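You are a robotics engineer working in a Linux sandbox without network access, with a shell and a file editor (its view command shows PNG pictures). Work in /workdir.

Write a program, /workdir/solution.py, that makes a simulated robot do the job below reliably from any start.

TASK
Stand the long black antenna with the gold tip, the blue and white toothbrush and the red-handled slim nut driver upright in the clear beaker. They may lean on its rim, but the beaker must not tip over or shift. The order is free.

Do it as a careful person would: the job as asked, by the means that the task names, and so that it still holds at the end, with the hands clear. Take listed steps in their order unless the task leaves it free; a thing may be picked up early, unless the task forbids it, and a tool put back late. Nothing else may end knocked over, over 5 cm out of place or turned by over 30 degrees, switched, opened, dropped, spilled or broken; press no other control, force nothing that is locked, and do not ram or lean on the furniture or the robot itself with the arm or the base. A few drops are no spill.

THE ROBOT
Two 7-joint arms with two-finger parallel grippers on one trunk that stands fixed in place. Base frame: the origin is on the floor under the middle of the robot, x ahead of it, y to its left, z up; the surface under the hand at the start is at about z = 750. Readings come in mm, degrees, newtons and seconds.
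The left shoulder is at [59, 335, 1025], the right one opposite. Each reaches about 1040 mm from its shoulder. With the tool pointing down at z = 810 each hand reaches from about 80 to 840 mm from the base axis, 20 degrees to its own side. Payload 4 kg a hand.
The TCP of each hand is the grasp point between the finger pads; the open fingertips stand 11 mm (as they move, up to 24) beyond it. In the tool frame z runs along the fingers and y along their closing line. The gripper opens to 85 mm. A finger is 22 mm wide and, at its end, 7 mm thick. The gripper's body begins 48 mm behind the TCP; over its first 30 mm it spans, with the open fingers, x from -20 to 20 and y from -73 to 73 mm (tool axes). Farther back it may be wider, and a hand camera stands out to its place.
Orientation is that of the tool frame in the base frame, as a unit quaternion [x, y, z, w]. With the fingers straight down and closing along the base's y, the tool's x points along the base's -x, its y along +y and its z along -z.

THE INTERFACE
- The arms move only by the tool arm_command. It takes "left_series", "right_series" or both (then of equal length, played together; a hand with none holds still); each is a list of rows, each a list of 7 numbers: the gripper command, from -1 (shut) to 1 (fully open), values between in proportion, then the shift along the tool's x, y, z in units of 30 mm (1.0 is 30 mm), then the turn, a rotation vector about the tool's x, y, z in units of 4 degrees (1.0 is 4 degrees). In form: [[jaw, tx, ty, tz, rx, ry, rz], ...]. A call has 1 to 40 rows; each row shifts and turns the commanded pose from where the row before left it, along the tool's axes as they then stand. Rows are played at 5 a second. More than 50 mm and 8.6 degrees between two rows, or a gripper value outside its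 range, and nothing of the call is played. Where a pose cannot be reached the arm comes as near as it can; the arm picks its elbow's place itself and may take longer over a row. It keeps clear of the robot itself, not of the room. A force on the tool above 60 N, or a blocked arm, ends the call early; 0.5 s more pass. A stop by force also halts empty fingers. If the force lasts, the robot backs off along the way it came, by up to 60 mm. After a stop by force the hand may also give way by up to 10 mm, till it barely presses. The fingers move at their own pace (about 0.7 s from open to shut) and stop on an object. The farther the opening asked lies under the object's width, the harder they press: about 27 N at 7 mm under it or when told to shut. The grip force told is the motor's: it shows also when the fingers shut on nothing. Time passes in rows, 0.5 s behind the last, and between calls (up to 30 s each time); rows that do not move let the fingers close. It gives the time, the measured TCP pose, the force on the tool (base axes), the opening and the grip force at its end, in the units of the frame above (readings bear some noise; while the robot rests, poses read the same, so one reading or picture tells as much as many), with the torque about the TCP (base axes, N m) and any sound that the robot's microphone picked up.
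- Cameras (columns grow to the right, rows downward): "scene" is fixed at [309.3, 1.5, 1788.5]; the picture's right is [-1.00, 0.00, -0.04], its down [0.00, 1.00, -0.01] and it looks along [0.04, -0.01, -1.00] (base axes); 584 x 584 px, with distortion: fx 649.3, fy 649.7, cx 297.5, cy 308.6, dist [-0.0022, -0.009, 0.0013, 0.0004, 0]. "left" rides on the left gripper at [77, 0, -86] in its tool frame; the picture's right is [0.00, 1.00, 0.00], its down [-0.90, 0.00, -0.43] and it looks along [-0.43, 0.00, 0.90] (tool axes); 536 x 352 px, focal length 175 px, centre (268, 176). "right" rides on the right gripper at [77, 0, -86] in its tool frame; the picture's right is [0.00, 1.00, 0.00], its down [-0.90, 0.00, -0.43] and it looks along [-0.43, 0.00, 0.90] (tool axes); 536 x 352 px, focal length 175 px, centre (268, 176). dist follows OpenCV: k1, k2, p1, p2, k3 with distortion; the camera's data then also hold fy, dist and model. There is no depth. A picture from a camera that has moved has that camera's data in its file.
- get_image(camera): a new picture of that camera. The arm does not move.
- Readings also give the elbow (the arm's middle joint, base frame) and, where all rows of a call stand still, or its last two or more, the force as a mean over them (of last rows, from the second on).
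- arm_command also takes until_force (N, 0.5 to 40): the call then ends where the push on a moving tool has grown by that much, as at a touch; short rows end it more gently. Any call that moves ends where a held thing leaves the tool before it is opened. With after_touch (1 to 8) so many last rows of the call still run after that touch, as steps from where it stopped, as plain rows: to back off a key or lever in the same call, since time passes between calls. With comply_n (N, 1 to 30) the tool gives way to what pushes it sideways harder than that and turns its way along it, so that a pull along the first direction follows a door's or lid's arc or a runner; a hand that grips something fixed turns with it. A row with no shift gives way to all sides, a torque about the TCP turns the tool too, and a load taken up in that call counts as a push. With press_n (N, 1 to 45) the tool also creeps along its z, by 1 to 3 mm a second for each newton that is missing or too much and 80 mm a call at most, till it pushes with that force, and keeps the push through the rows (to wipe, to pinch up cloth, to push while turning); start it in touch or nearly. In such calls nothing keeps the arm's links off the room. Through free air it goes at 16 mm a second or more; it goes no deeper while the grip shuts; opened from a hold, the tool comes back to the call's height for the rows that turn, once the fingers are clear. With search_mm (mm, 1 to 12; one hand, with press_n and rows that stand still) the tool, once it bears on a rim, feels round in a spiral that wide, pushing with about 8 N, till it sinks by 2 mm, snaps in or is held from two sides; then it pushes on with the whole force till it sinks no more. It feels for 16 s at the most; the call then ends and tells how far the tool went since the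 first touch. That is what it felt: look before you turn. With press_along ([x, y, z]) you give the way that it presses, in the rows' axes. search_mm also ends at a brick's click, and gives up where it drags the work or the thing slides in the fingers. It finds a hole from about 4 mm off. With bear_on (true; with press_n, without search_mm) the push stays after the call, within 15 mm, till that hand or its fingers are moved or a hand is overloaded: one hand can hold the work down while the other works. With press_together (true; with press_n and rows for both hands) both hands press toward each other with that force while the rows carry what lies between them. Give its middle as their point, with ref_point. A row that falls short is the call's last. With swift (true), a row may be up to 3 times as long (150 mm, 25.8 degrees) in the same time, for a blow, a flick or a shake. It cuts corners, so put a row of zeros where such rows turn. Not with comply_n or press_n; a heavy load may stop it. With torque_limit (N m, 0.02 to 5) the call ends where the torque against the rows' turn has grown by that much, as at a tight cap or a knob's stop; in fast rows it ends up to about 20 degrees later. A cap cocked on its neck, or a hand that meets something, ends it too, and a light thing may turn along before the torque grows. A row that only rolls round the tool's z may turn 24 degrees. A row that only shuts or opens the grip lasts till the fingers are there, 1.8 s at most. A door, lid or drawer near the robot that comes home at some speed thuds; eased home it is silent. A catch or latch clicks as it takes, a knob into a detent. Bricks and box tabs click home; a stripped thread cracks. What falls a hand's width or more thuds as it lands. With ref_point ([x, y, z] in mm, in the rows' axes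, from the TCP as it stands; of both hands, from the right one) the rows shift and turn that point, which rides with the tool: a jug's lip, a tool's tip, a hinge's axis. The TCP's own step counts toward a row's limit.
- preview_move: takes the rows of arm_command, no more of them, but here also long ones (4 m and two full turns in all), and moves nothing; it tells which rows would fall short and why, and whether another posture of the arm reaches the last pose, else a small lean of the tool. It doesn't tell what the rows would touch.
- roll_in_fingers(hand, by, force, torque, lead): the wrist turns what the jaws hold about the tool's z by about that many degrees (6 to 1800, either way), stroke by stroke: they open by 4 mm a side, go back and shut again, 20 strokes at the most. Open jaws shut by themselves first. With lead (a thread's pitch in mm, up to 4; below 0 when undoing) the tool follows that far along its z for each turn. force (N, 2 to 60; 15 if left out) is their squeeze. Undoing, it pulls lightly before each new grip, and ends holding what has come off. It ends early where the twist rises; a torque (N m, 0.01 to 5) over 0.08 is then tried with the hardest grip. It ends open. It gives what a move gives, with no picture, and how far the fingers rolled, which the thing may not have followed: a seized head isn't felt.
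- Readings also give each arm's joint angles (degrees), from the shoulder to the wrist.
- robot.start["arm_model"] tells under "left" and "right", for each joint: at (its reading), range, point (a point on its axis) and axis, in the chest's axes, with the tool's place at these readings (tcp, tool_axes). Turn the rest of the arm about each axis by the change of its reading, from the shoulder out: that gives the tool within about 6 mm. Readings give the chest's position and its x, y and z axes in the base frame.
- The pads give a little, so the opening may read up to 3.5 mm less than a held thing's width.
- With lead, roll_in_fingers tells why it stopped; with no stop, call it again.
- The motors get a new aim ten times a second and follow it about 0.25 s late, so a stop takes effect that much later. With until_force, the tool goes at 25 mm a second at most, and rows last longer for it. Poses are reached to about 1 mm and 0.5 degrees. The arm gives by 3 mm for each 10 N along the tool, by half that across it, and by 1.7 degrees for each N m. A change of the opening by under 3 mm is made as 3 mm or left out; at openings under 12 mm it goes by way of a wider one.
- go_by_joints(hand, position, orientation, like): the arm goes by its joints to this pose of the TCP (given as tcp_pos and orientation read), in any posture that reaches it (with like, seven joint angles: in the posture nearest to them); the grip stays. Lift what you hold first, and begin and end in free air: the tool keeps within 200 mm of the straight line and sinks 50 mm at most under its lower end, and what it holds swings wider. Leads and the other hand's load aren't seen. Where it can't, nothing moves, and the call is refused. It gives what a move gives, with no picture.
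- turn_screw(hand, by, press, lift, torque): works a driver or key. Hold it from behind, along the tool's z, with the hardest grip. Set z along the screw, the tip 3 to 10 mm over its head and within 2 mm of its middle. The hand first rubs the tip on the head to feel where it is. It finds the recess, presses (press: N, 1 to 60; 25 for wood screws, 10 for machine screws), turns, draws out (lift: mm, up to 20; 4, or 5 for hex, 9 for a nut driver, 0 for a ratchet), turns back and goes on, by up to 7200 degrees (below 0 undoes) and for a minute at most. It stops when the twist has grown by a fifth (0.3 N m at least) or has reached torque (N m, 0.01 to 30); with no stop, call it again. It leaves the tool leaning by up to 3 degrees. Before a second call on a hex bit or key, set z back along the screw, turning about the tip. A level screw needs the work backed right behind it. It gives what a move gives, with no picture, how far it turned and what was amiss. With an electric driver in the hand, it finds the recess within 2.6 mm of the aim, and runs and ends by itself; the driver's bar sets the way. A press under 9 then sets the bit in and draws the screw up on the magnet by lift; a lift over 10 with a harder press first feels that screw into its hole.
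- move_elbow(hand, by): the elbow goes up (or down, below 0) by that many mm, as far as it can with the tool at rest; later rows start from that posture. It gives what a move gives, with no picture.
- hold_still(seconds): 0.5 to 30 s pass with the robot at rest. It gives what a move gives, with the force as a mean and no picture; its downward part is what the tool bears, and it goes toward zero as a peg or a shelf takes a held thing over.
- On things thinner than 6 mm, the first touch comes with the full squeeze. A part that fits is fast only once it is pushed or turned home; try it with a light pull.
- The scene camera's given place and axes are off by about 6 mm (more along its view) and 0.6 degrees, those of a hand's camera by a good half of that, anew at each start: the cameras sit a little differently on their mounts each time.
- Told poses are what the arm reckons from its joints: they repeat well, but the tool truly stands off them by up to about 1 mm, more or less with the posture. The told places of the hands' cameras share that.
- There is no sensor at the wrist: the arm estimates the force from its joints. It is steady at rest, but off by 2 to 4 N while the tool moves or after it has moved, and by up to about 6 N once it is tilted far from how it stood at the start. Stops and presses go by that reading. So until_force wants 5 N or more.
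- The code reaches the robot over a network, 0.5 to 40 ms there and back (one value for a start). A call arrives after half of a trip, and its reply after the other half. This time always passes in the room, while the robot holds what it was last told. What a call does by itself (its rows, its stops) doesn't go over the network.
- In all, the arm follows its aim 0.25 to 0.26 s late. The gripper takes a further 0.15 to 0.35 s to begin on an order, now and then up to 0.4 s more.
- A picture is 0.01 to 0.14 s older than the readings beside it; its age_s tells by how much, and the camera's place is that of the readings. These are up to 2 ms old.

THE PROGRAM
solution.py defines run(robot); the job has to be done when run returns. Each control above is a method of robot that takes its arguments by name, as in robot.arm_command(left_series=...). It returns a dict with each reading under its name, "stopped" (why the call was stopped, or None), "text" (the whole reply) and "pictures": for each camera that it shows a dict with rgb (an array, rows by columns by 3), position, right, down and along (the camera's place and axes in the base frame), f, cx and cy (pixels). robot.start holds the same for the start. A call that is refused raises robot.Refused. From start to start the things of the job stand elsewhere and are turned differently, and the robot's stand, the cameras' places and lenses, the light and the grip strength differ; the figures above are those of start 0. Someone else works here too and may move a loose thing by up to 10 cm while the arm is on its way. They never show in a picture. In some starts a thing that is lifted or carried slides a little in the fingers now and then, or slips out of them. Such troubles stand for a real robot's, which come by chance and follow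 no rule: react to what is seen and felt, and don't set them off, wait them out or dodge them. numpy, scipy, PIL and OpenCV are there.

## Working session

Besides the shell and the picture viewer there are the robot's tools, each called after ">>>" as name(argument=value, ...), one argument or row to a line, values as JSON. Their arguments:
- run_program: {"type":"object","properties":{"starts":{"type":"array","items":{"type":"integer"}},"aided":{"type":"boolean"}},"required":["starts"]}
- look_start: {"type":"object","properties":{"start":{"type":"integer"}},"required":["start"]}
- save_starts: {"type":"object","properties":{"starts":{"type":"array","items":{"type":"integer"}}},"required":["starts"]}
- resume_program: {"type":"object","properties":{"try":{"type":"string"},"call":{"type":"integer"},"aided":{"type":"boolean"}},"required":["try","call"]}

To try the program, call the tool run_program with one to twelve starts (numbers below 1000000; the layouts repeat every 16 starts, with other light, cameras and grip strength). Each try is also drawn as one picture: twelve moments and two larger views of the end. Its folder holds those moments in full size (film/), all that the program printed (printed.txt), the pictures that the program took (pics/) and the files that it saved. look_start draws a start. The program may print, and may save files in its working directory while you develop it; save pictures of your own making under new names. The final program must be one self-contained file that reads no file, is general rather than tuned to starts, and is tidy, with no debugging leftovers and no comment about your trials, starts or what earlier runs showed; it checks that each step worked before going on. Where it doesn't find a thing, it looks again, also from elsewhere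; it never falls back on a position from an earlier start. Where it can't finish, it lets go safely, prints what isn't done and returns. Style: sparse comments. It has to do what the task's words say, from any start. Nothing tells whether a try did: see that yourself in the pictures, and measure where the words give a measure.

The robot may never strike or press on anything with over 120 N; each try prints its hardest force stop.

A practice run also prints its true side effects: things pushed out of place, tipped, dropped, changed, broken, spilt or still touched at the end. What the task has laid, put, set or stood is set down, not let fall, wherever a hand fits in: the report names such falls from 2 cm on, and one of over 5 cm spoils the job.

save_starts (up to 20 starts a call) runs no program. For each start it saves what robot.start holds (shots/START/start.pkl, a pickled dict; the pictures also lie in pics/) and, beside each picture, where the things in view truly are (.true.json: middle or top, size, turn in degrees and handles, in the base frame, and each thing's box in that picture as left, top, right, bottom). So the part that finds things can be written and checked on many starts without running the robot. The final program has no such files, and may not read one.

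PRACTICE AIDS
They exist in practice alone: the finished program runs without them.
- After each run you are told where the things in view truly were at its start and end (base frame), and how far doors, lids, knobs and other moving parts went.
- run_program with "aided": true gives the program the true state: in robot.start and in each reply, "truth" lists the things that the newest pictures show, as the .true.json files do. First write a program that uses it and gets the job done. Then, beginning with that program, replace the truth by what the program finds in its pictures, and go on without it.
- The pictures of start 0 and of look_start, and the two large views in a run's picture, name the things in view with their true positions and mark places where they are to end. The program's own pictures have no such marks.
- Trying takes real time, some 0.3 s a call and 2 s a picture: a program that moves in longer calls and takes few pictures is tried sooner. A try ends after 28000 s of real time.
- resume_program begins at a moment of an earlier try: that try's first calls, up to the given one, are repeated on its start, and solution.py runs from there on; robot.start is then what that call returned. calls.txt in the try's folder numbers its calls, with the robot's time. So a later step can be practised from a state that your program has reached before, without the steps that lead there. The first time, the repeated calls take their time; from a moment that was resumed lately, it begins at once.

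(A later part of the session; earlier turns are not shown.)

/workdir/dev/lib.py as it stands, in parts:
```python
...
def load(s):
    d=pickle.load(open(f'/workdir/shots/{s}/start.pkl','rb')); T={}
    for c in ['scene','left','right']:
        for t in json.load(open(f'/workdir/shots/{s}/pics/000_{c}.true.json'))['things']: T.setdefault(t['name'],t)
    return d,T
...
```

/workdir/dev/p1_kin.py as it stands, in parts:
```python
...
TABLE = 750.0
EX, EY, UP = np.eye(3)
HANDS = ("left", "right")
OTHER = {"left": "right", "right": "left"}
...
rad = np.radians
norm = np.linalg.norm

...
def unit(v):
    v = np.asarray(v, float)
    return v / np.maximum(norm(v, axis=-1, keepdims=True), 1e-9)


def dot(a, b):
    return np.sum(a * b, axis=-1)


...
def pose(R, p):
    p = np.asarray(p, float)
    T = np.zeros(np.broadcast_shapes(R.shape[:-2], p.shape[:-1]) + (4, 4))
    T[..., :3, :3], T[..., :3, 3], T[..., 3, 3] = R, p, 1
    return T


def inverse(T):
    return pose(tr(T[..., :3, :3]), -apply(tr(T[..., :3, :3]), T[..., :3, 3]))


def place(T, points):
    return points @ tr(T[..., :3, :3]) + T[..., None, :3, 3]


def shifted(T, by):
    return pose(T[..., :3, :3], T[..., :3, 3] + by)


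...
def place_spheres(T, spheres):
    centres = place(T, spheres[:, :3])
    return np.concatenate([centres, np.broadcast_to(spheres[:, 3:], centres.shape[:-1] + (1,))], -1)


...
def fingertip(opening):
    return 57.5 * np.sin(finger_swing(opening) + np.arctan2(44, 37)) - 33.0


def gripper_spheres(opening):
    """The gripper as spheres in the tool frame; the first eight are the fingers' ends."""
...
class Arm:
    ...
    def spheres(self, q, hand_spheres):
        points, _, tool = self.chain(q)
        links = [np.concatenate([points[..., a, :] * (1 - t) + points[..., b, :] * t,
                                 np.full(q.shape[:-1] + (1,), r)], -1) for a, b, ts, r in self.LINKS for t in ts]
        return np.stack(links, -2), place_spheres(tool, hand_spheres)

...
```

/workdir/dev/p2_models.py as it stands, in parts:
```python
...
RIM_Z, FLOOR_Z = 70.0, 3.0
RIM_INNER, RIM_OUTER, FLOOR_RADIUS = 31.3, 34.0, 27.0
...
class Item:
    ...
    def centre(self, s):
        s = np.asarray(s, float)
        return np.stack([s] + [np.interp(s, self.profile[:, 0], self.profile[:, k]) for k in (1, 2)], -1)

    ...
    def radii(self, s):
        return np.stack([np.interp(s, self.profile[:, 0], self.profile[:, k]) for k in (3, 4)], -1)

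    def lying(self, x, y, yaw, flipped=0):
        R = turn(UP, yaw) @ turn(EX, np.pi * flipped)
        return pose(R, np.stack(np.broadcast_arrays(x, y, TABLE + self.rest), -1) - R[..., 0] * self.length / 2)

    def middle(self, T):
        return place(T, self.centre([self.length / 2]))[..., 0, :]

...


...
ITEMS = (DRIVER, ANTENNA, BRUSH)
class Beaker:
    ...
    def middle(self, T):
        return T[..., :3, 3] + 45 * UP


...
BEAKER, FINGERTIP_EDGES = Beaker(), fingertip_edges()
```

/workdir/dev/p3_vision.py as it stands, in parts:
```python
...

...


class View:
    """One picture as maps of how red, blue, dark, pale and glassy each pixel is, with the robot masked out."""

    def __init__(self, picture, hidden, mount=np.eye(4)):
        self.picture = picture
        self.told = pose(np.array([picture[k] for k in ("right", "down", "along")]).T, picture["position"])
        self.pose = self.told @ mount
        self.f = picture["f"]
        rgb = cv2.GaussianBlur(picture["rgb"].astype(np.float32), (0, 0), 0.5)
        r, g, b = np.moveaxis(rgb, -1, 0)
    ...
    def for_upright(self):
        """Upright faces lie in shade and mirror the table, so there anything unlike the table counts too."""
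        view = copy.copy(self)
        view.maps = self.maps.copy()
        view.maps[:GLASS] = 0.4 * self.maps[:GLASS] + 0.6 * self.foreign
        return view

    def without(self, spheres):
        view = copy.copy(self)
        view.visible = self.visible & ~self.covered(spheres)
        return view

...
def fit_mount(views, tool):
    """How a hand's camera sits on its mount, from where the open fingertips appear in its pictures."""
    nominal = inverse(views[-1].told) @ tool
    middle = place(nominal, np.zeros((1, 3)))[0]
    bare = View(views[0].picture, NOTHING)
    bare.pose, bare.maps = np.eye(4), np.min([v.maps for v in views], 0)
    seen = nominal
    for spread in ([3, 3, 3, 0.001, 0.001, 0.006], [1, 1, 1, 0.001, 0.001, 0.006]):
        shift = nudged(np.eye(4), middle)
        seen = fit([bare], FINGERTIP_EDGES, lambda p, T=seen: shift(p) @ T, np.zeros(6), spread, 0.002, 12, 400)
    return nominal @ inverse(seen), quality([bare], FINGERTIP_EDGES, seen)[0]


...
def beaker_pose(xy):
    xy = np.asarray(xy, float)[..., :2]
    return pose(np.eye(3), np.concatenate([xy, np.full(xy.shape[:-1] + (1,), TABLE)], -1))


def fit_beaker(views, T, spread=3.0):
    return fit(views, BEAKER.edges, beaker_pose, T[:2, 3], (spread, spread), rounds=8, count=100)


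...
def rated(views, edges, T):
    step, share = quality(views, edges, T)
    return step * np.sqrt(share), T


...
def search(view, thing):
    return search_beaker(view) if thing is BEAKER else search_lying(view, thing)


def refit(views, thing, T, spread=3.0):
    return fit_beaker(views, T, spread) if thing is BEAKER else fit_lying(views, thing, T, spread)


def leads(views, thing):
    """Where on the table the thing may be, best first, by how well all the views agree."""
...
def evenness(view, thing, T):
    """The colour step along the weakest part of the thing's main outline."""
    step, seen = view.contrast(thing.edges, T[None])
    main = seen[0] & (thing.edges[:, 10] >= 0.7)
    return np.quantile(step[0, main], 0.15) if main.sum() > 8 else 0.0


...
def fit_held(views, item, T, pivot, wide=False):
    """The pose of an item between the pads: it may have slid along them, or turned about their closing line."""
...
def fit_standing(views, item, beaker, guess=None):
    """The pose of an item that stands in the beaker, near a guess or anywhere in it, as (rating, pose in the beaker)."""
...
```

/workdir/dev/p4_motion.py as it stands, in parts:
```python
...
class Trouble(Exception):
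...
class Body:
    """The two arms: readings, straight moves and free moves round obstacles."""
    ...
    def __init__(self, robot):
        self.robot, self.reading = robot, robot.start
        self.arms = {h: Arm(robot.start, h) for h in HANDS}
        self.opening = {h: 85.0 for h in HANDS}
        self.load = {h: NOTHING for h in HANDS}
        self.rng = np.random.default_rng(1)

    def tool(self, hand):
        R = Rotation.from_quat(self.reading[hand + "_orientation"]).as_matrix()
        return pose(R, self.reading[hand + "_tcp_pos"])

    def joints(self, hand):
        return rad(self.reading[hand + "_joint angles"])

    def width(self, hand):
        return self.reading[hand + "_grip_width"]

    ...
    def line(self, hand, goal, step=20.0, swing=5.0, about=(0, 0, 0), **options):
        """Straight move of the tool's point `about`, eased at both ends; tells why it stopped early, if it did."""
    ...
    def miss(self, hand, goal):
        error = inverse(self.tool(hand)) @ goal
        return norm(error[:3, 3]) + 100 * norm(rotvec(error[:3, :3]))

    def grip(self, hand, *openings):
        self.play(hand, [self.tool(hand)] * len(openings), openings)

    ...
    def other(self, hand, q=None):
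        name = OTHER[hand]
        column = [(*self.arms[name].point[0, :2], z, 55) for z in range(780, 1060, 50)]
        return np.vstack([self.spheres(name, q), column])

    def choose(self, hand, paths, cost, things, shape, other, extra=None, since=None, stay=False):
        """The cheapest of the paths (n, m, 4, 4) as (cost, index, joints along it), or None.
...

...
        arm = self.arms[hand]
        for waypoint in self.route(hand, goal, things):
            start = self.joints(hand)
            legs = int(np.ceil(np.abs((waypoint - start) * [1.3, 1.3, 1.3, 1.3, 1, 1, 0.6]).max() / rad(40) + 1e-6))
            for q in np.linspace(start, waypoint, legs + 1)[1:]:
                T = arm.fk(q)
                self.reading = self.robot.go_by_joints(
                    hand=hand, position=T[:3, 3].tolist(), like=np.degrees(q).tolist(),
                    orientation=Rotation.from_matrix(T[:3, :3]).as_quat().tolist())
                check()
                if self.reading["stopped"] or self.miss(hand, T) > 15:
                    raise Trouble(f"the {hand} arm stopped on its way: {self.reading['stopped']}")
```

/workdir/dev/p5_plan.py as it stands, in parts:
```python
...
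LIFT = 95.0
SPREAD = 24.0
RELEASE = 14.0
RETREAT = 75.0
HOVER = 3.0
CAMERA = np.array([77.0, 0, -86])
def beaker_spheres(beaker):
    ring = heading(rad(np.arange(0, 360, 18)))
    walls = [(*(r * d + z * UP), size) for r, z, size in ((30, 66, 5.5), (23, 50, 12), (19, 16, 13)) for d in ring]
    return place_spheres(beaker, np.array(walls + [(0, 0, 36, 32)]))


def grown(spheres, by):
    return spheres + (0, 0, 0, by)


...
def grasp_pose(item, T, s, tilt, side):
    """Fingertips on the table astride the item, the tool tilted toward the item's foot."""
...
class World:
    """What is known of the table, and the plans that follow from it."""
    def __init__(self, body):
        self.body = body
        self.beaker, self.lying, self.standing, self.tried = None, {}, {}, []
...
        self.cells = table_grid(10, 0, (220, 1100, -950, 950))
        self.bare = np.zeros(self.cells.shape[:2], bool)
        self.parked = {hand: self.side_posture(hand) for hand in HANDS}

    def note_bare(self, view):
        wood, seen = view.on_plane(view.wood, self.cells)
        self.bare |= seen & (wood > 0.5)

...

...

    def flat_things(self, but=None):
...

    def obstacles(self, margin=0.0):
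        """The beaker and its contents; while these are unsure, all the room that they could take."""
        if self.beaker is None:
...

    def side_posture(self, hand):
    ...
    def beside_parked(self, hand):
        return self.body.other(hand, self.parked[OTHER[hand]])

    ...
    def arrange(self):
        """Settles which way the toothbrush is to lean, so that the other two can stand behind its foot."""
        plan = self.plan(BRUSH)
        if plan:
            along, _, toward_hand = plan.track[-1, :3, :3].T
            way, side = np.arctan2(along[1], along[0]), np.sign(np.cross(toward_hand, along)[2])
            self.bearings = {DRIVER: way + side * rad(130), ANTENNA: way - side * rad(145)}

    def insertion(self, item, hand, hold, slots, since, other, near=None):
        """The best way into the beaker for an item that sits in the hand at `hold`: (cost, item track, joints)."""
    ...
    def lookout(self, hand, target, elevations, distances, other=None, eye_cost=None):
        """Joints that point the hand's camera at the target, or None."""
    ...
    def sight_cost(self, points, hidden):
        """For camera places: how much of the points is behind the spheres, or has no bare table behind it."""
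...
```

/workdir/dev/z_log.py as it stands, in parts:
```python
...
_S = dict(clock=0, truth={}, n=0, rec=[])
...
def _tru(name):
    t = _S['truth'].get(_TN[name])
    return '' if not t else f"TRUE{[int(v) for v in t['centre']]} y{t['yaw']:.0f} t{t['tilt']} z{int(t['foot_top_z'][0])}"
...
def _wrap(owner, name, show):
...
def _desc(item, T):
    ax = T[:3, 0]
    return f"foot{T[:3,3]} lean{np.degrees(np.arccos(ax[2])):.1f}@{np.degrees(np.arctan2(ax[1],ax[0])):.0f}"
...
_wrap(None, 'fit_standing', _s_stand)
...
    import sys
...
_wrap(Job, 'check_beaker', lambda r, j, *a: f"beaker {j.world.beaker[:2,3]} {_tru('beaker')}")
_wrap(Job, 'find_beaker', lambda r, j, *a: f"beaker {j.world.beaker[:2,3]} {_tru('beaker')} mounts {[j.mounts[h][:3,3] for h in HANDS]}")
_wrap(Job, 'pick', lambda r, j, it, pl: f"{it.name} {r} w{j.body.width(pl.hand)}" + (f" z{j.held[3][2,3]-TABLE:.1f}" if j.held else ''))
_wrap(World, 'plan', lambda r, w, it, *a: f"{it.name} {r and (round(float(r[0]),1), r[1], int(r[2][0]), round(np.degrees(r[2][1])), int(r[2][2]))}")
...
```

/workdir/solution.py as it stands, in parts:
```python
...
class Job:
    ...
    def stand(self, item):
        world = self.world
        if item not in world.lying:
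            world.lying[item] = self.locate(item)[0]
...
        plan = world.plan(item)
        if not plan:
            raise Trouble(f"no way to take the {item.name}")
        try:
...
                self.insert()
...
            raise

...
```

```bash
cd /workdir && cp dev/p6_job.py dev/old_job_v1.txt && cat > dev/p6_job.py <<'EOF'


# ---------------------------------------------------------------- the job

Held = namedtuple("Held", "item hand hold grasp")


class Job:
    SWEEP = [(400, -80), (400, 220), (400, -380), (650, 200), (650, -150), (450, 480), (620, -480)]

    def __init__(self, robot):
        self.robot, self.body = robot, Body(robot)
        self.world = World(self.body)
        self.mounts = {camera: np.eye(4) for camera in HANDS + ("scene",)}
        self.finger_views = {hand: [] for hand in HANDS}
        self.held = None

    # Getting about

    def travel(self, hand, q):
        self.body.travel(hand, q, self.world.obstacles(12), self.check_grip)

    def park(self, hand):
        if np.abs(self.body.joints(hand) - self.world.parked[hand]).max() > rad(5):
            self.travel(hand, self.world.parked[hand])

    def rise(self, hand):
        T = self.body.tool(hand)
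        if T[2, 3] < TABLE + LIFT + 20 and T[2, 2] < -0.7:
            self.body.line(hand, shifted(T, (TABLE + LIFT + 25 - T[2, 3]) * UP))

    # Looking

    def look(self, camera, picture=None):
        body, hidden = self.body, []
        picture = picture or self.robot.get_image(camera=camera)["pictures"][camera]
        for hand in HANDS:
            links, gripper = body.arms[hand].spheres(body.joints(hand), gripper_spheres(min(body.width(hand), 85)))
            hidden += [gripper] if hand == camera else [links, gripper]
        view = View(picture, np.vstack(hidden), self.mounts[camera])
        if camera in HANDS and body.width(camera) > 84 and len(self.finger_views[camera]) < 8:
            self.finger_views[camera].append(view)
            mount, sharpness = fit_mount(self.finger_views[camera], body.tool(camera))
            if sharpness > 0.6:
                self.mounts[camera], view.pose = mount, view.told @ mount
        self.world.note_bare(view)
        return view

    def aim(self, hand, q):
        self.travel(hand, q)
        if self.body.opening[hand] < 85:
            self.body.grip(hand, 85)

    def inspect(self, target, elevations=(90, 70, 55), distances=(215, 270, 340), first=None, eye_cost=None):
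        """A view of the target from a free hand, or None where neither gets there."""
        body, world = self.body, self.world
        hands = [hand for hand in HANDS if not self.held or self.held.hand != hand]
        for hand in sorted(hands, key=lambda hand: (hand != first, -body.arms[hand].side * target[1])):
            q = world.lookout(hand, target, elevations, distances, world.beside_parked(hand), eye_cost)
            if q is not None:
                self.park(OTHER[hand])
                self.aim(hand, q)
                return self.look(hand)
        return None

    def overviews(self, views):
        if views:
            yield views
        for hand in HANDS:
            self.park(hand)
        yield [self.look(camera) for camera in self.mounts]
        for x, y in self.SWEEP:
            view = self.inspect(np.array([x, y, TABLE]), distances=(330, 280, 380))
            if view:
                yield [view]

    def recognise(self, view, thing, near=None):
        """The thing's pose if this close view shows it beyond doubt."""
        guesses = [T for _, T in search(view, thing)] if near is None else [refit([view], thing, near, 4)]
        rating, T = max((rated([view], thing.edges, T) for T in guesses), key=lambda f: f[0])
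        return T if rating > thing.clear[0] and evenness(view, thing, T) > thing.clear[1] else None

    def locate(self, thing, views=()):
        """The thing's pose on the table and a close view of it, from wider and wider searches."""
        dismissed = []
        for group in self.overviews(views):
            for rating, T in leads(group, thing)[:3]:
                spot = thing.middle(T)
                if rating < thing.clear[0] / 2 or sum(norm(spot - p) < 30 for p in dismissed) > 1:
                    continue
                for _ in range(2):
                    again = any(norm(spot - p) < 30 for p in dismissed)
                    view = self.inspect(spot, (60, 75, 90)) if again else self.inspect(spot)
                    T = view and self.recognise(view, thing)
                    if T is None:
                        break
                    if norm(thing.middle(T) - spot) < 60:
                        return T, view
                    spot = thing.middle(T)
                dismissed.append(spot)
        raise Trouble(f"the {thing.name} was not found")

    def survey(self, first):
        """Two views of the beaker and what stands in it, across each other."""
        world, views = self.world, []
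        target = world.beaker[:3, 3] + (85 if world.unsure or world.standing else 45) * UP
        sight = world.sight_cost(np.vstack([world.upright_things()[::3, :3], target]), np.zeros((0, 4)))

        def cost(eyes):
            ways = [unit((eye - target) * (1, 1, 0)) for eye in [eyes] + [view.pose[:3, 3] for view in views]]
            return sight(eyes) + sum(4 * dot(ways[0], way) ** 2 for way in ways[1:])

        for hand in (first, OTHER[first]):
            view = self.inspect(target, (50, 62, 40), (240, 290, 350), hand, cost)
            views += [view] if view else []
        if not views:
            raise Trouble("no hand can look at the beaker")
        return views

    def find_beaker(self, views=()):
        world = self.world
        world.beaker, top = self.locate(BEAKER, views)
        views = self.survey("right")
        world.beaker = fit_beaker([top] + views, world.beaker)
        self.check_contents(views)

    def check_beaker(self, first="right"):
        """Makes sure of where the beaker is and of what stands in it."""
        world = self.world
        views = self.survey(first)
        rating, T = rated(views, BEAKER.edges, fit_beaker(views, world.beaker))
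        if rating < BEAKER_SEEN:
            return self.find_beaker(views)
        world.beaker = T
        self.check_contents(views)

    def check_contents(self, views):
        world = self.world
        views = [view.for_upright() for view in views]
        near = {item: fit_standing(views, item, world.beaker, T) for item, T in world.standing.items()}
        near.update({item: (0.0, None) for item in ITEMS if item in world.lost})
        world.standing = {item: T for item, (rating, T) in near.items() if rating > UPRIGHT_SEEN}
        for item in sorted(near, key=lambda item: -near[item][0]):
            others = grown(world.upright_things(but=item), 1)
            rest = [view.without(others) for view in views]
            rating, T = fit_standing(rest, item, world.beaker)
            if near[item][1] is not None:
                kept = rated(rest, item.edges, world.beaker @ near[item][1])[0]
                if rating < kept + 0.04:
                    rating, T = max(kept, near[item][0]), near[item][1]
            if rating > UPRIGHT_SEEN:
                world.standing[item] = T
                world.lost.discard(item)
            else:
                world.lost.add(item)
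        world.unsure = False

    # Taking an item

    def holding(self):
        item, hand = self.held[:2]
        return 2 < self.body.width(hand) < 2 * item.profile[:, 3].max() + 3

    def check_grip(self):
        if self.held and not self.holding():
            raise Trouble(f"the {self.held.item.name} is not in the fingers")

    def set_hold(self, hold):
        self.held = self.held._replace(hold=hold)
        self.body.load[self.held.hand] = grown(place_spheres(hold, self.held.item.spheres[::2]), 3)

    def let_go(self, *spreads):
        item, hand = self.held[:2]
        self.body.grip(hand, *(self.body.width(hand) + np.array(spreads)))
        self.held, self.body.load[hand] = None, np.zeros((0, 4))

    def pick(self, item, plan):
        """Takes the item and lifts it; False where it turns out to lie elsewhere."""
        body, world, hand = self.body, self.world, plan.hand
        self.park(OTHER[hand])
        body.grip(hand, 2 * item.radii(plan.settings[0])[0] + SPREAD)
        self.travel(hand, plan.joints)
        for height, tolerance in ((35, 15), (10, 6), (None, 4)):
            view, expected = self.look(hand), world.lying.pop(item)
            T = self.recognise(view, item, expected)
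            if T is None or item.apart(T, expected) > tolerance:
                self.rise(hand)
                world.lying[item] = self.locate(item, [self.look(hand)])[0]
                return False
            world.lying[item] = T = T if height else expected
            G = grasp_pose(item, T, *plan.settings)
            if height and (body.line(hand, shifted(G, height * UP), 15) or body.miss(hand, shifted(G, height * UP)) > 4):
                raise Trouble(f"the {hand} hand did not get down to the {item.name}")
        if body.line(hand, shifted(G, -1.5 * UP), step=1.5, until_force=6):
            body.line(hand, shifted(body.tool(hand), 0.5 * UP))
        del world.lying[item]
        if body.tool(hand)[2, 3] > G[2, 3] + 4:
            raise Trouble(f"the fingers landed on something beside the {item.name}")
        body.grip(hand, 0)
        G = body.tool(hand)
        hold = inverse(G) @ T
        self.held = Held(item, hand, None, G)
        self.set_hold(shifted(hold, -EY * place(hold, item.centre([plan.settings[0]]))[0, 1]))
        self.check_grip()
        body.line(hand, shifted(G, 15 * UP), step=6)
        self.check_grip()
        self.rise(hand)
        self.check_grip()
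        return True

    def put_back(self):
        """Lays the held item down where it was taken."""
        item, hand, _, G = self.held
        body, world = self.body, self.world
        path = shifted(G, np.array([[LIFT + 60], [LIFT], [0]]) * UP)
        way = body.choose(hand, path[None], np.zeros(1), world.obstacles(), gripper_spheres(8), world.beside_parked(hand))
        if not way:
            raise Trouble(f"no way to lay the {item.name} down")
        self.park(OTHER[hand])
        self.travel(hand, way[2][0])
        body.line(hand, shifted(G, 12 * UP), step=5, until_force=12)
        body.line(hand, G, step=1.5, until_force=8)
        self.let_go(SPREAD)

    # Standing it in the beaker

    def watch(self, track, joints, eyes_tried):
        """Brings the free hand's camera to where it sees the held item and the beaker from the side."""
        item, hand, hold, _ = self.held
        body, world = self.body, self.world
        holder = np.vstack([body.other(OTHER[hand], q) for q in joints])
        tools = np.array([body.tool(hand), track[-1] @ inverse(hold)])
        points = place(tools @ hold, item.spheres[::3, :3]).reshape(-1, 3)
        hidden = np.vstack([place_spheres(tools, gripper_spheres(8)[8:]).reshape(-1, 4), world.upright_things()])
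        sight = world.sight_cost(points, hidden)
        target = points.mean(0) - 25 * UP

        def cost(eyes):
            askew = 1 - np.abs(unit((eyes - target) * (1, 1, 0)) @ tools[1, :3, 1])
            return sight(eyes) + 3 * askew + sum(norm(eyes - eye, axis=1) < 100 for eye in eyes_tried)

        q = world.lookout(OTHER[hand], target, (42, 30, 55), (270, 320, 380), holder, cost)
        if q is None:
            raise Trouble(f"the {OTHER[hand]} hand cannot look at the {item.name}")
        self.aim(OTHER[hand], q)
        eyes_tried.append(place(body.tool(OTHER[hand]), CAMERA[None])[0])

    def check_hold(self, outside):
        """Updates how the item sits in the fingers and where the beaker is; False where either is in doubt."""
        item, hand, hold, _ = self.held
        body, world = self.body, self.world
        self.check_grip()
        view, expected = self.look(OTHER[hand]), body.tool(hand) @ hold
        rating, beaker = rated([view], BEAKER.edges, fit_beaker([view], world.beaker, 2))
        if rating < BEAKER_SEEN:
            world.unsure = True
            return False
        world.beaker = beaker_pose(0.6 * world.beaker[:2, 3] + 0.4 * beaker[:2, 3])
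        views = [view.for_upright().without(world.upright_things())]
        pivot = item.centre(place(inverse(hold), UP[None] * (fingertip(8.0) - item.rest))[0, 0])
        rating, T = fit_held(views, item, expected, pivot)
        if outside and rating < 1.5 * UPRIGHT_SEEN:
            found = fit_held(views, item, expected, pivot, wide=True)
            rating, T = found if found[0] > rating + 0.08 else (rating, T)
        if rating > max(rated(views, item.edges, expected)[0] + (0.03 if outside else 0.08), UPRIGHT_SEEN):
            self.set_hold(inverse(body.tool(hand)) @ T)
        return rating > UPRIGHT_SEEN or not outside

    def approach(self, eyes_tried):
        """Brings the held item beside the beaker and looks it over; its track into the beaker, or None."""
        item, hand, hold, _ = self.held
        body, world = self.body, self.world
        slots = world.slots(item)
        way = world.insertion(item, hand, hold, slots, body.joints(hand), world.beside_parked(hand))
        if not way:
            raise Trouble(f"no way into the beaker for the {item.name}")
        self.park(OTHER[hand])
        self.travel(hand, way[2][0])
        self.watch(*way[1:], eyes_tried)
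        if not self.check_hold(outside=True):
            return None
        way = world.insertion(item, hand, self.held.hold, slots, body.joints(hand), body.other(hand), body.tool(hand))
        return way and inverse(world.beaker) @ way[1]

    def bring(self, T, step, **options):
        """Moves the held item's foot straight to a pose in the beaker's frame; True where it got there."""
        _, hand, hold, _ = self.held
        goal = self.world.beaker @ T @ inverse(hold)
        stopped = self.body.line(hand, goal, step, step / 2 + 0.5, hold[:3, 3], **options)
        self.check_grip()
        return not stopped and self.body.miss(hand, goal) < 4

    def in_beaker_frame(self):
        return inverse(self.world.beaker) @ self.body.tool(self.held.hand) @ self.held.hold

    def lower(self, track):
        """Follows the track down to the beaker's floor; False where something is amiss on the way."""
        item = self.held.item
        for T, step, options in ((track[0], 20, {}), (track[2], 4, {"until_force": 8})):
            if not self.bring(T, step, **options) or not self.check_hold(outside=not options):
                return False
            error = item.apart(self.in_beaker_frame(), T)
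            if error > 20 or (error > 2 and not self.bring(T, 4)):
                return False
        if not self.bring(track[4], 4, until_force=8) or not self.bring(track[5], 2):
            return False
        if not self.bring(shifted(track[5], -HOVER * UP - 1.5 * track[5, :3, 0]), 0.8, until_force=5):
            self.bring(shifted(self.in_beaker_frame(), 0.4 * UP), 1)
        return True

    def back_out(self):
        T = self.in_beaker_frame()
        if norm(T[:2, 3]) < RIM_OUTER + 25 and T[2, 3] < RIM_Z + 30 and T[2, 0] > 0.7:
            self.bring(shifted(T, T[:3, 0] * (RIM_Z + 35 - T[2, 3]) / T[2, 0]), 8)

    def insert(self):
        item, hand = self.held[:2]
        body, world, eyes_tried = self.body, self.world, []
        for _ in range(4):
            track = self.approach(eyes_tried)
            if track is not None and self.lower(track):
                break
            self.back_out()
            if world.unsure or world.standing:
                self.check_beaker()
        else:
            raise Trouble(f"the {item.name} did not get into the beaker")
        world.standing[item], world.unsure = shifted(track[5], -HOVER * UP), True
        self.let_go(4, 9, RELEASE)
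        body.line(hand, body.tool(hand) @ pose(np.eye(3), -RETREAT * UP), step=10)
        self.check_beaker(OTHER[hand])

    # The whole job

    def stand(self, item):
        world = self.world
        if item not in world.lying:
            world.lying[item] = self.locate(item)[0]
            world.lost.discard(item)
        plan = world.plan(item)
        if not plan:
            raise Trouble(f"no way to take the {item.name}")
        try:
            if self.pick(item, plan):
                self.insert()
        except Trouble:
            world.tried.append((item, plan.hand, plan.settings))
            raise

    def free_hands(self):
        """Gets both hands empty and into free air."""
        if self.held and self.holding():
            self.back_out()
            self.rise(self.held.hand)
            self.put_back()
        elif self.held:
            self.world.lost.add(self.held.item)
            self.world.unsure = True
            self.let_go(RELEASE)
        for hand in HANDS:
            self.rise(hand)

    def attempt(self, step, *arguments):
        try:
            step(*arguments)
        except (Trouble, self.robot.Refused) as why:
            print(f"Setback: {why}")
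            return False
        return True

    def take_stock(self, views):
        world = self.world
        if world.beaker is None:
            self.find_beaker(views)
        for item in ITEMS:
            if item not in world.lying and item not in world.standing:
                world.lying[item] = self.locate(item, views)[0]
        world.arrange()

    def advance(self, item):
        self.free_hands()
        if self.world.beaker is None:
            self.find_beaker()
        elif self.world.unsure:
            self.check_beaker()
        if item not in self.world.standing:
            self.stand(item)

    def work(self):
        world, tries = self.world, dict.fromkeys(ITEMS, 0)
        self.attempt(self.take_stock, [self.look(name, self.robot.start["pictures"][name]) for name in self.mounts])
        while todo := [item for item in ITEMS if (item not in world.standing or world.unsure) and tries[item] < 9]:
            item = min(todo, key=lambda item: (item in world.standing, tries[item] // 3))
            tries[item] += 1
            self.attempt(self.advance, item)
        self.attempt(self.free_hands)
        for hand in HANDS:
            self.attempt(self.park, hand)
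        missing = [item.name for item in ITEMS if item not in world.standing]
        print("Not done, not seen standing in the beaker: " + ", ".join(missing) if missing else
              "All three stand in the beaker.")


def run(robot):
    Job(robot).work()
EOF
python - <<'EOF'
import re
p='/workdir/dev/p5_plan.py'; s=open(p).read()
s=s.replace("""        self.bearings = {}
""","""        self.bearings, self.lost, self.unsure = {}, set(), False
""")
s=s.replace("""    def upright_things(self):
        return np.vstack([np.zeros((0, 4))] + [place_spheres(self.beaker @ T, i.spheres) for i, T in self.standing.items()])

    def flat_things(self, but=None):
        return np.vstack([np.zeros((0, 4))] + [place_spheres(T, i.spheres) for i, T in self.lying.items() if i is not but])

    def obstacles(self, margin=0.0):
        if self.beaker is None:
            return np.zeros((0, 4))
        return grown(np.vstack([beaker_spheres(self.beaker), self.upright_things()]), margin)
""","""    def upright_things(self, but=None):
        return np.vstack([NOTHING] + [place_spheres(self.beaker @ T, item.spheres)
                                      for item, T in self.standing.items() if item is not but])

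    def flat_things(self, but=None):
        return np.vstack([NOTHING] + [place_spheres(T, item.spheres)
                                      for item, T in self.lying.items() if item is not but])

    def obstacles(self, margin=0.0):
        \"\"\"The beaker and its contents; while these are unsure, all the room that they could take.\"\"\"
        if self.beaker is None:
            return NOTHING
        halo = place_spheres(self.beaker, np.array([(0, 0, 130, 80.0)])) if self.unsure else NOTHING
        return grown(np.vstack([beaker_spheres(self.beaker), self.upright_things(), halo]), margin)
""")
open(p,'w').write(s)
p='/workdir/dev/p1_kin.py'; s=open(p).read()
s=s.replace("""rad = np.radians
""","""NOTHING = np.zeros((0, 4))
rad = np.radians
""")
open(p,'w').write(s)
p='/workdir/dev/p4_motion.py'; s=open(p).read()
s=s.replace("def travel(self, hand, goal, things, keep_on=lambda: True):","def travel(self, hand, goal, things, check):")
s=s.replace("""                try:
                    self.reading = self.robot.go_by_joints(
                        hand=hand, position=T[:3, 3].tolist(), like=np.degrees(q).tolist(),
                        orientation=Rotation.from_matrix(T[:3, :3]).as_quat().tolist())
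                except self.robot.Refused as why:
                    raise Trouble(f"the {hand} arm's move was refused: {why}")
                if self.reading["stopped"] or self.miss(hand, T) > 15:
                    raise Trouble(f"the {hand} arm stopped on its way: {self.reading['stopped']}")
                if not keep_on():
                    return
""","""                self.reading = self.robot.go_by_joints(
                    hand=hand, position=T[:3, 3].tolist(), like=np.degrees(q).tolist(),
                    orientation=Rotation.from_matrix(T[:3, :3]).as_quat().tolist())
                check()
                if self.reading["stopped"] or self.miss(hand, T) > 15:
                    raise Trouble(f"the {hand} arm stopped on its way: {self.reading['stopped']}")
""")
s=s.replace("""    def rest(self, seconds):
        self.reading = self.robot.hold_still(seconds=seconds)

""","")
s=s.replace("{h: np.zeros((0, 4)) for h in HANDS}","{h: NOTHING for h in HANDS}")
open(p,'w').write(s)
p='/workdir/dev/p2_models.py'; s=open(p).read()
s=s.replace("""        return place(T, self.centre([self.length / 2]))[..., 0, :]
""","""        return place(T, self.centre([self.length / 2]))[..., 0, :]

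    def apart(self, A, B):
        return norm(place(A, self.spheres[:, :3]) - place(B, self.spheres[:, :3]), axis=1).max()
""")
open(p,'w').write(s)
p='/workdir/dev/p3_vision.py'; s=open(p).read()
s=s.replace("""class View:
""","""BEAKER_SEEN, UPRIGHT_SEEN = 0.2, 0.2


class View:
""",1)
s=s.replace("View(views[0].picture, np.zeros((0, 4)))","View(views[0].picture, NOTHING)")
open(p,'w').write(s)
p='/workdir/dev/p6_job.py'; s=open(p).read()
s=s.replace("np.zeros((0, 4))","NOTHING").replace("""        except Trouble:
            world.tried""","""        except (Trouble, self.robot.Refused):
            world.tried""")
open(p,'w').write(s)
p='/workdir/dev/z_log.py'; s=open(p).read()
s=s.replace("""_wrap(Job, 'check_hold', lambda r, j: f"beaker {j.world.beaker[:2,3]} w{j.body.width(j.held[1])} {_tru('beaker')}")""",
"""_wrap(Job, 'check_hold', lambda r, j, outside: f"{r} beaker {j.world.beaker[:2,3]} w{j.body.width(j.held[1])} {_tru('beaker')}")
def _s_fb(r, views, T, spread=3.0):
    import sys
    who = sys._getframe(2).f_code.co_name
    if who in ('check_hold', 'check_beaker', 'find_beaker'): return f"{who} {r[:2,3]} q{rated(views, BEAKER.edges, r)[0]:.2f}"
_wrap(None, 'fit_beaker', _s_fb)
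_wrap(Job, 'check_contents', lambda r, j, v: ' | '.join(f"{i.name} {_desc(i, T)} {_tru(i.name)}" for i, T in j.world.standing.items()) + f" lost={[i.name for i in j.world.lost]}")
_wrap(Job, 'lower', lambda r, j, t: f"{r} {_desc(j.held.item, j.in_beaker_frame())} want {_desc(j.held.item, t[5])} F{j.body.reading[j.held.hand + '_force']}")
_print = print
def print(*a, **k):
    if 'file' not in k: _print(f"[{_S['clock']:4.0f}] PRINT", *a, file=_F, flush=True)
    _print(*a, **k)""")
s=s.replace("""_wrap(Job, 'pick', lambda r, j, it, h, *a: f"{it.name} {r} w{j.body.width(h)}\"""","""_wrap(Job, 'pick', lambda r, j, it, pl: f"{it.name} {r} w{j.body.width(pl.hand)}\"""")
s=s.replace("_wrap(Job, 'insert', lambda r, j: f\"{r}\")\n","")
open(p,'w').write(s)
EOF
./build.sh && cat dev/lib.py dev/show.py && cat /tmp/t.py
```

```text
import pickle,json,time,glob,sys,os
for f in sorted(glob.glob('/workdir/dev/p[0-9]_*.py')): exec(compile(open(f).read(),f,'exec'))
np.set_printoptions(precision=2,suppress=True,linewidth=170)
class Fake:
    class Refused(Exception): pass
    def __init__(s,start): s.start=start
def load(s):
    d=pickle.load(open(f'/workdir/shots/{s}/start.pkl','rb')); T={}
    for c in ['scene','left','right']:
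        for t in json.load(open(f'/workdir/shots/{s}/pics/000_{c}.true.json'))['things']: T.setdefault(t['name'],t)
    return d,T
TN={'nut driver':'nut driver','toothbrush':'toothbrush','antenna':'long antenna'}
def true_lying(it,t):
    yaw=rad(t['yaw']); c=np.array(t['centre'],float)
    if it.curved: yaw+=np.pi; c=c-np.cross(UP,heading(yaw))*16
    return it.lying(c[0],c[1],yaw)
def draw(view,items,k=3,half=70,centre=None,mask=False):
    u,v=view.pixels(place(inverse(view.pose),np.array([centre]))); u,v=int(u[0]),int(v[0])
    rgb=view.picture['rgb'].copy()
    if mask: rgb[~view.visible]=rgb[~view.visible]//2+np.uint8([0,0,90])
    u=int(np.clip(u,0,rgb.shape[1]));v=int(np.clip(v,0,rgb.shape[0]))
    im=cv2.copyMakeBorder(rgb,half,half,half,half,0)[v:v+2*half,u:u+2*half]
    im=cv2.resize(im,None,fx=k,fy=k,interpolation=cv2.INTER_CUBIC)
    for e,T in items:
        T=inverse(view.pose)@T; c=place(T,e[:,:3]); al=e[:,3:6]@T[:3,:3].T; ray=unit(c); ac=unit(np.cross(al,ray))
        n=np.where(e[:,6:7]==0,np.cross(ray,ac),ac*e[:,6:7]); up=(ac@T[:3,2])**2
        r=np.where(e[:,6]==0,e[:,7],np.sqrt(e[:,7]**2*(1-up)+e[:,8]**2*up))
        for a,b in zip(*view.pixels(c+n*r[:,None])):
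            if abs(a)<3000 and abs(b)<3000: cv2.circle(im,(int((a-u+half+.5)*k),int((b-v+half+.5)*k)),1,(0,255,0),-1)
    return im
def sheet(ims,n,path='/workdir/pics/a.png'):
    ims=ims+[ims[0]*0]*(-len(ims)%n)
    cv2.imwrite(path,np.vstack([np.hstack(ims[i:i+n]) for i in range(0,len(ims),n)])[...,::-1])
exec(open('/workdir/dev/lib.py').read())
TH={t.name:t for t in ITEMS+(BEAKER,)}
def recs(run): return pickle.load(open(glob.glob(f'/workdir/runs/{run}/rec.pkl')[0],'rb'))
def mkview(v):
    n,pic,P,vis=v; V=View(pic,np.zeros((0,4))); V.pose=P; V.visible=np.unpackbits(vis)[:V.wood.size].reshape(V.wood.shape)>0; return V
if __name__=='__main__':
    R=recs(sys.argv[1]); ims=[]
    if len(sys.argv)==2: print([(i,r[0],r[1]) for i,r in enumerate(R)]); sys.exit()
    half=int(os.environ.get('H',130)); k=float(os.environ.get('K',2))
    for i in sys.argv[2:]:
        tag,n,views,things=R[int(i)]
        for v in views:
            V=mkview(v); th=[(TH[nm].edges,T) for nm,T in things]
            c=TH[things[0][0]].middle(things[0][1]) if things else V.pose[:3,3]+200*V.pose[:3,2]
            im=draw(V,[] if os.environ.get('RAW') else th,k,half,c,True); cv2.putText(im,f'{i} {tag} #{v[0]}',(4,14),0,.5,(255,255,0),1); ims.append(im)
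    sheet(ims,int(os.environ.get('N',min(len(ims),4 if len(ims)>6 or len(ims)==4 else 3))))
exec(open('/workdir/dev/lib.py').read())
for s in map(int,sys.argv[1:]):
    d,TR=load(s); B=Body(Fake(d)); W=World(B); hid=np.vstack([B.spheres(k) for k in HANDS])
    for c in ('scene','left','right'): W.note_bare(View(d['pictures'][c],hid))
    W.beaker=beaker_pose(TR['beaker']['centre']); W.lying={it:true_lying(it,TR[TN[it.name]]) for it in ITEMS}
    line=f'{s:2d}'; t=time.time(); W.arrange()
    for it in ITEMS:
        p=W.plan(it)
        if not p: line+=f' | {it.name} NONE {[len(W.grasps(it,h)) for h in HANDS]}'; continue
        c,h,st,q,track=p; G=grasp_pose(it,W.lying[it],*st); hold=inverse(G)@W.lying[it]
        F=track[-1]; tool=F@inverse(hold); ax=F[:3,0]; S=inverse(W.beaker)@shifted(F,-HOVER*UP)
        g=gaps(place_spheres(track,it.spheres),W.upright_things()).min()
        W.standing[it]=S; del W.lying[it]
        line+=f' | {h[0]} {c:.1f} s{st[0]}{"dn" if st[2]>0 else "up"} r{norm(S[:2,3]):.0f} l{np.degrees(np.arccos(ax[2])):.0f}@{np.degrees(np.arctan2(ax[1],ax[0])):.0f} fr{np.degrees(np.arctan2(-tool[1,2],-tool[0,2])):.0f} b{np.degrees(np.arccos(-tool[2,2])):.0f} g{min(g,99):.0f}'
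    print(line,f'{time.time()-t:.0f}s',flush=True)
```

>>> run_program(
  starts=[0,3,4],
  aided=true,
)

```text
start 0: the program ran to its end; ended at 464 s after 241 calls; force stops 0; side effects: none; picture: runs/012_start0/film.png
truly, at the start (base frame, mm): toothbrush middle [336.0, 83.0, 758.0], turned -79.0 degrees; beaker middle [333.0, -63.0, 785.0], turned 81.0 degrees; nut driver middle [517.0, -124.0, 759.0], turned -83.0 degrees; long antenna middle [619.0, 91.0, 755.0], turned 97.0 degrees; front right bare motor middle [612.0, -284.0, 771.0], turned to -0.0 degrees (shut 0.0, open 360.0); second head strap link middle [683.0, -119.0, 762.0], turned to -0.0 degrees (shut -60.0, open 60.0); third head strap link middle [670.0, -90.0, 762.0], turned to -0.0 degrees (shut -60.0, open 60.0); first head strap link middle [709.0, -134.0, 762.0], turned to -0.0 degrees (shut -60.0, open 60.0); fourth head strap link middle [691.0, -64.0, 762.0], turned to -0.0 degrees (shut -60.0, open 60.0); spiral cable wrap middle [708.0, -102.0, 756.0], turned 112.0 degrees; sponge middle [340.0, -380.0, 766.0]; rear right bare motor middle [754.0, -238.0, 771.0], turned to -0.0 degrees (shut 0.0, open 360.0); bare quadcopter middle [715.0, -338.0, 780.0], turned -162.0 degrees; fifth head strap link middle [726.0, -57.0, 762.0], turned to -0.0 degrees (shut -60.0, open 60.0); front left bare motor middle [663.0, -442.0, 771.0], turned to 0.0 degrees (shut 0.0, open 360.0); sixth head strap link middle [758.0, -62.0, 762.0], turned to -0.0 degrees (shut -60.0, open 60.0)
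truly, at the end (base frame, mm): toothbrush middle [305.0, -87.0, 842.0], turned -145.0 degrees; beaker middle [333.0, -63.0, 785.0], turned 81.0 degrees; nut driver middle [334.0, -50.0, 831.0], turned -16.0 degrees; long antenna middle [372.0, -87.0, 855.0], turned 152.0 degrees; cleaning dish middle [340.0, -530.0, 763.0], turned 180.0 degrees; pliers middle [372.0, -680.0, 758.0], turned -100.0 degrees; dish cloth middle [399.0, 520.0, 751.0], its own corners [[534.0, 681.0, 751.0], [240.0, 654.0, 752.0], [262.0, 361.0, 751.0], [560.0, 383.0, 752.0]], 100% lying open; sponge middle [340.0, -380.0, 766.0]
truly, parts that move: front right bare motor turns from 0 (shut) to 360 (open) degrees: -0 at the start, -0 to -0 on the way, -0 at the end; second head strap link turns from -60 (shut) to 60 (open) degrees: -0 at the start, -0 to -0 on the way, -0 at the end; third head strap link turns from -60 (shut) to 60 (open) degrees: -0 at the start, -0 to -0 on the way, -0 at the end; first head strap link turns from -60 (shut) to 60 (open) degrees: -0 at the start, -0 to -0 on the way, -0 at the end; fourth head strap link turns from -60 (shut) to 60 (open) degrees: -0 at the start, -0 to -0 on the way, -0 at the end; rear right bare motor turns from 0 (shut) to 360 (open) degrees: -0 at the start, -0 to -0 on the way, -0 at the end; fifth head strap link turns from -60 (shut) to 60 (open) degrees: -0 at the start, -0 to -0 on the way, -0 at the end; front left bare motor turns from 0 (shut) to 360 (open) degrees: 0 at the start, 0 to 0 on the way, 0 at the end
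All three stand in the beaker.

start 3: the program ran to its end; ended at 460 s after 233 calls; force stops 0; side effects: none; picture: runs/012_start3/film.png
truly, at the start (base frame, mm): toothbrush middle [609.0, -67.0, 758.0], turned 129.0 degrees; beaker middle [513.0, -434.0, 785.0], turned -4.0 degrees; nut driver middle [259.0, 21.0, 759.0], turned -83.0 degrees; long antenna middle [373.0, -132.0, 755.0], turned -22.0 degrees; sponge middle [340.0, -380.0, 766.0]; cleaning dish middle [340.0, -530.0, 763.0], turned 180.0 degrees; front right bare motor middle [612.0, -284.0, 771.0], turned to -0.0 degrees (shut 0.0, open 360.0); third head strap link middle [670.0, -90.0, 762.0], turned to -0.0 degrees (shut -60.0, open 60.0); fourth head strap link middle [691.0, -64.0, 762.0], turned to -0.0 degrees (shut -60.0, open 60.0)
truly, at the end (base frame, mm): toothbrush middle [477.0, -429.0, 840.0], turned -147.0 degrees; beaker middle [509.0, -433.0, 785.0], turned -13.0 degrees; nut driver middle [501.0, -436.0, 832.0], turned -74.0 degrees; long antenna middle [529.0, -392.0, 855.0], turned -98.0 degrees; cleaning dish middle [340.0, -530.0, 763.0], turned 180.0 degrees; pliers middle [372.0, -680.0, 758.0], turned -100.0 degrees; dish cloth middle [399.0, 520.0, 751.0], its own corners [[534.0, 681.0, 751.0], [240.0, 654.0, 752.0], [262.0, 361.0, 751.0], [560.0, 383.0, 752.0]], 100% lying open; sponge middle [340.0, -380.0, 766.0]; alcohol bottle middle [440.0, -900.0, 824.0], turned 150.0 degrees
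truly, parts that move: front right bare motor turns from 0 (shut) to 360 (open) degrees: -0 at the start, -0 to -0 on the way, -0 at the end; third head strap link turns from -60 (shut) to 60 (open) degrees: -0 at the start, -0 to -0 on the way, -0 at the end; fourth head strap link turns from -60 (shut) to 60 (open) degrees: -0 at the start, -0 to -0 on the way, -0 at the end; front left bare motor turns from 0 (shut) to 360 (open) degrees: 0 at the start, 0 to 0 on the way, 0 at the end; rear right bare motor turns from 0 (shut) to 360 (open) degrees: -0 at the start, -0 to -0 on the way, -0 at the end; rear left bare motor turns from 0 (shut) to 360 (open) degrees: 0 at the start, 0 to 0 on the way, 0 at the end; second head strap link turns from -60 (shut) to 60 (open) degrees: -0 at the start, -0 to -0 on the way, -0 at the end; first head strap link turns from -60 (shut) to 60 (open) degrees: -0 at the start, -0 to -0 on the way, -0 at the end
All three stand in the beaker.

start 4: the program ran to its end; ended at 623 s after 340 calls; force stops 0; side effects: none; picture: runs/012_start4/film.png
truly, at the start (base frame, mm): toothbrush middle [606.0, -10.0, 758.0], turned -21.0 degrees; beaker middle [602.0, -115.0, 785.0], turned 134.0 degrees; nut driver middle [478.0, 240.0, 759.0], turned -109.0 degrees; long antenna middle [323.0, 289.0, 755.0], turned -166.0 degrees; dish cloth middle [399.0, 520.0, 751.0], its own corners [[533.0, 681.0, 751.0], [239.0, 654.0, 752.0], [262.0, 361.0, 751.0], [560.0, 384.0, 752.0]], 100% lying open
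truly, at the end (base frame, mm): toothbrush middle [614.0, -143.0, 833.0], turned -59.0 degrees; beaker middle [602.0, -115.0, 785.0], turned 134.0 degrees; nut driver middle [444.0, 217.0, 759.0], turned -100.0 degrees; long antenna middle [557.0, -116.0, 855.0], turned -12.0 degrees; cleaning dish middle [340.0, -530.0, 763.0], turned -180.0 degrees; pliers middle [372.0, -680.0, 758.0], turned -100.0 degrees; dish cloth middle [399.0, 520.0, 751.0], its own corners [[533.0, 681.0, 751.0], [239.0, 654.0, 752.0], [262.0, 361.0, 751.0], [560.0, 384.0, 752.0]], 100% lying open; sponge middle [340.0, -380.0, 766.0]
truly, parts that move: third head strap link turns from -60 (shut) to 60 (open) degrees: -0 at the start, -0 to -0 on the way, -0 at the end; second head strap link turns from -60 (shut) to 60 (open) degrees: -0 at the start, -0 to -0 on the way, -0 at the end; fourth head strap link turns from -60 (shut) to 60 (open) degrees: -0 at the start, -0 to -0 on the way, -0 at the end; first head strap link turns from -60 (shut) to 60 (open) degrees: -0 at the start, -0 to -0 on the way, -0 at the end; front right bare motor turns from 0 (shut) to 360 (open) degrees: -0 at the start, -0 to -0 on the way, -0 at the end; fifth head strap link turns from -60 (shut) to 60 (open) degrees: -0 at the start, -0 to -0 on the way, -0 at the end; sixth head strap link turns from -60 (shut) to 60 (open) degrees: -0 at the start, -0 to -0 on the way, -0 at the end; rear right bare motor turns from 0 (shut) to 360 (open) degrees: -0 at the start, -0 to -0 on the way, -0 at the end
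Setback: the nut driver is not in the fingers
Not done, not seen standing in the beaker: nut driver
```

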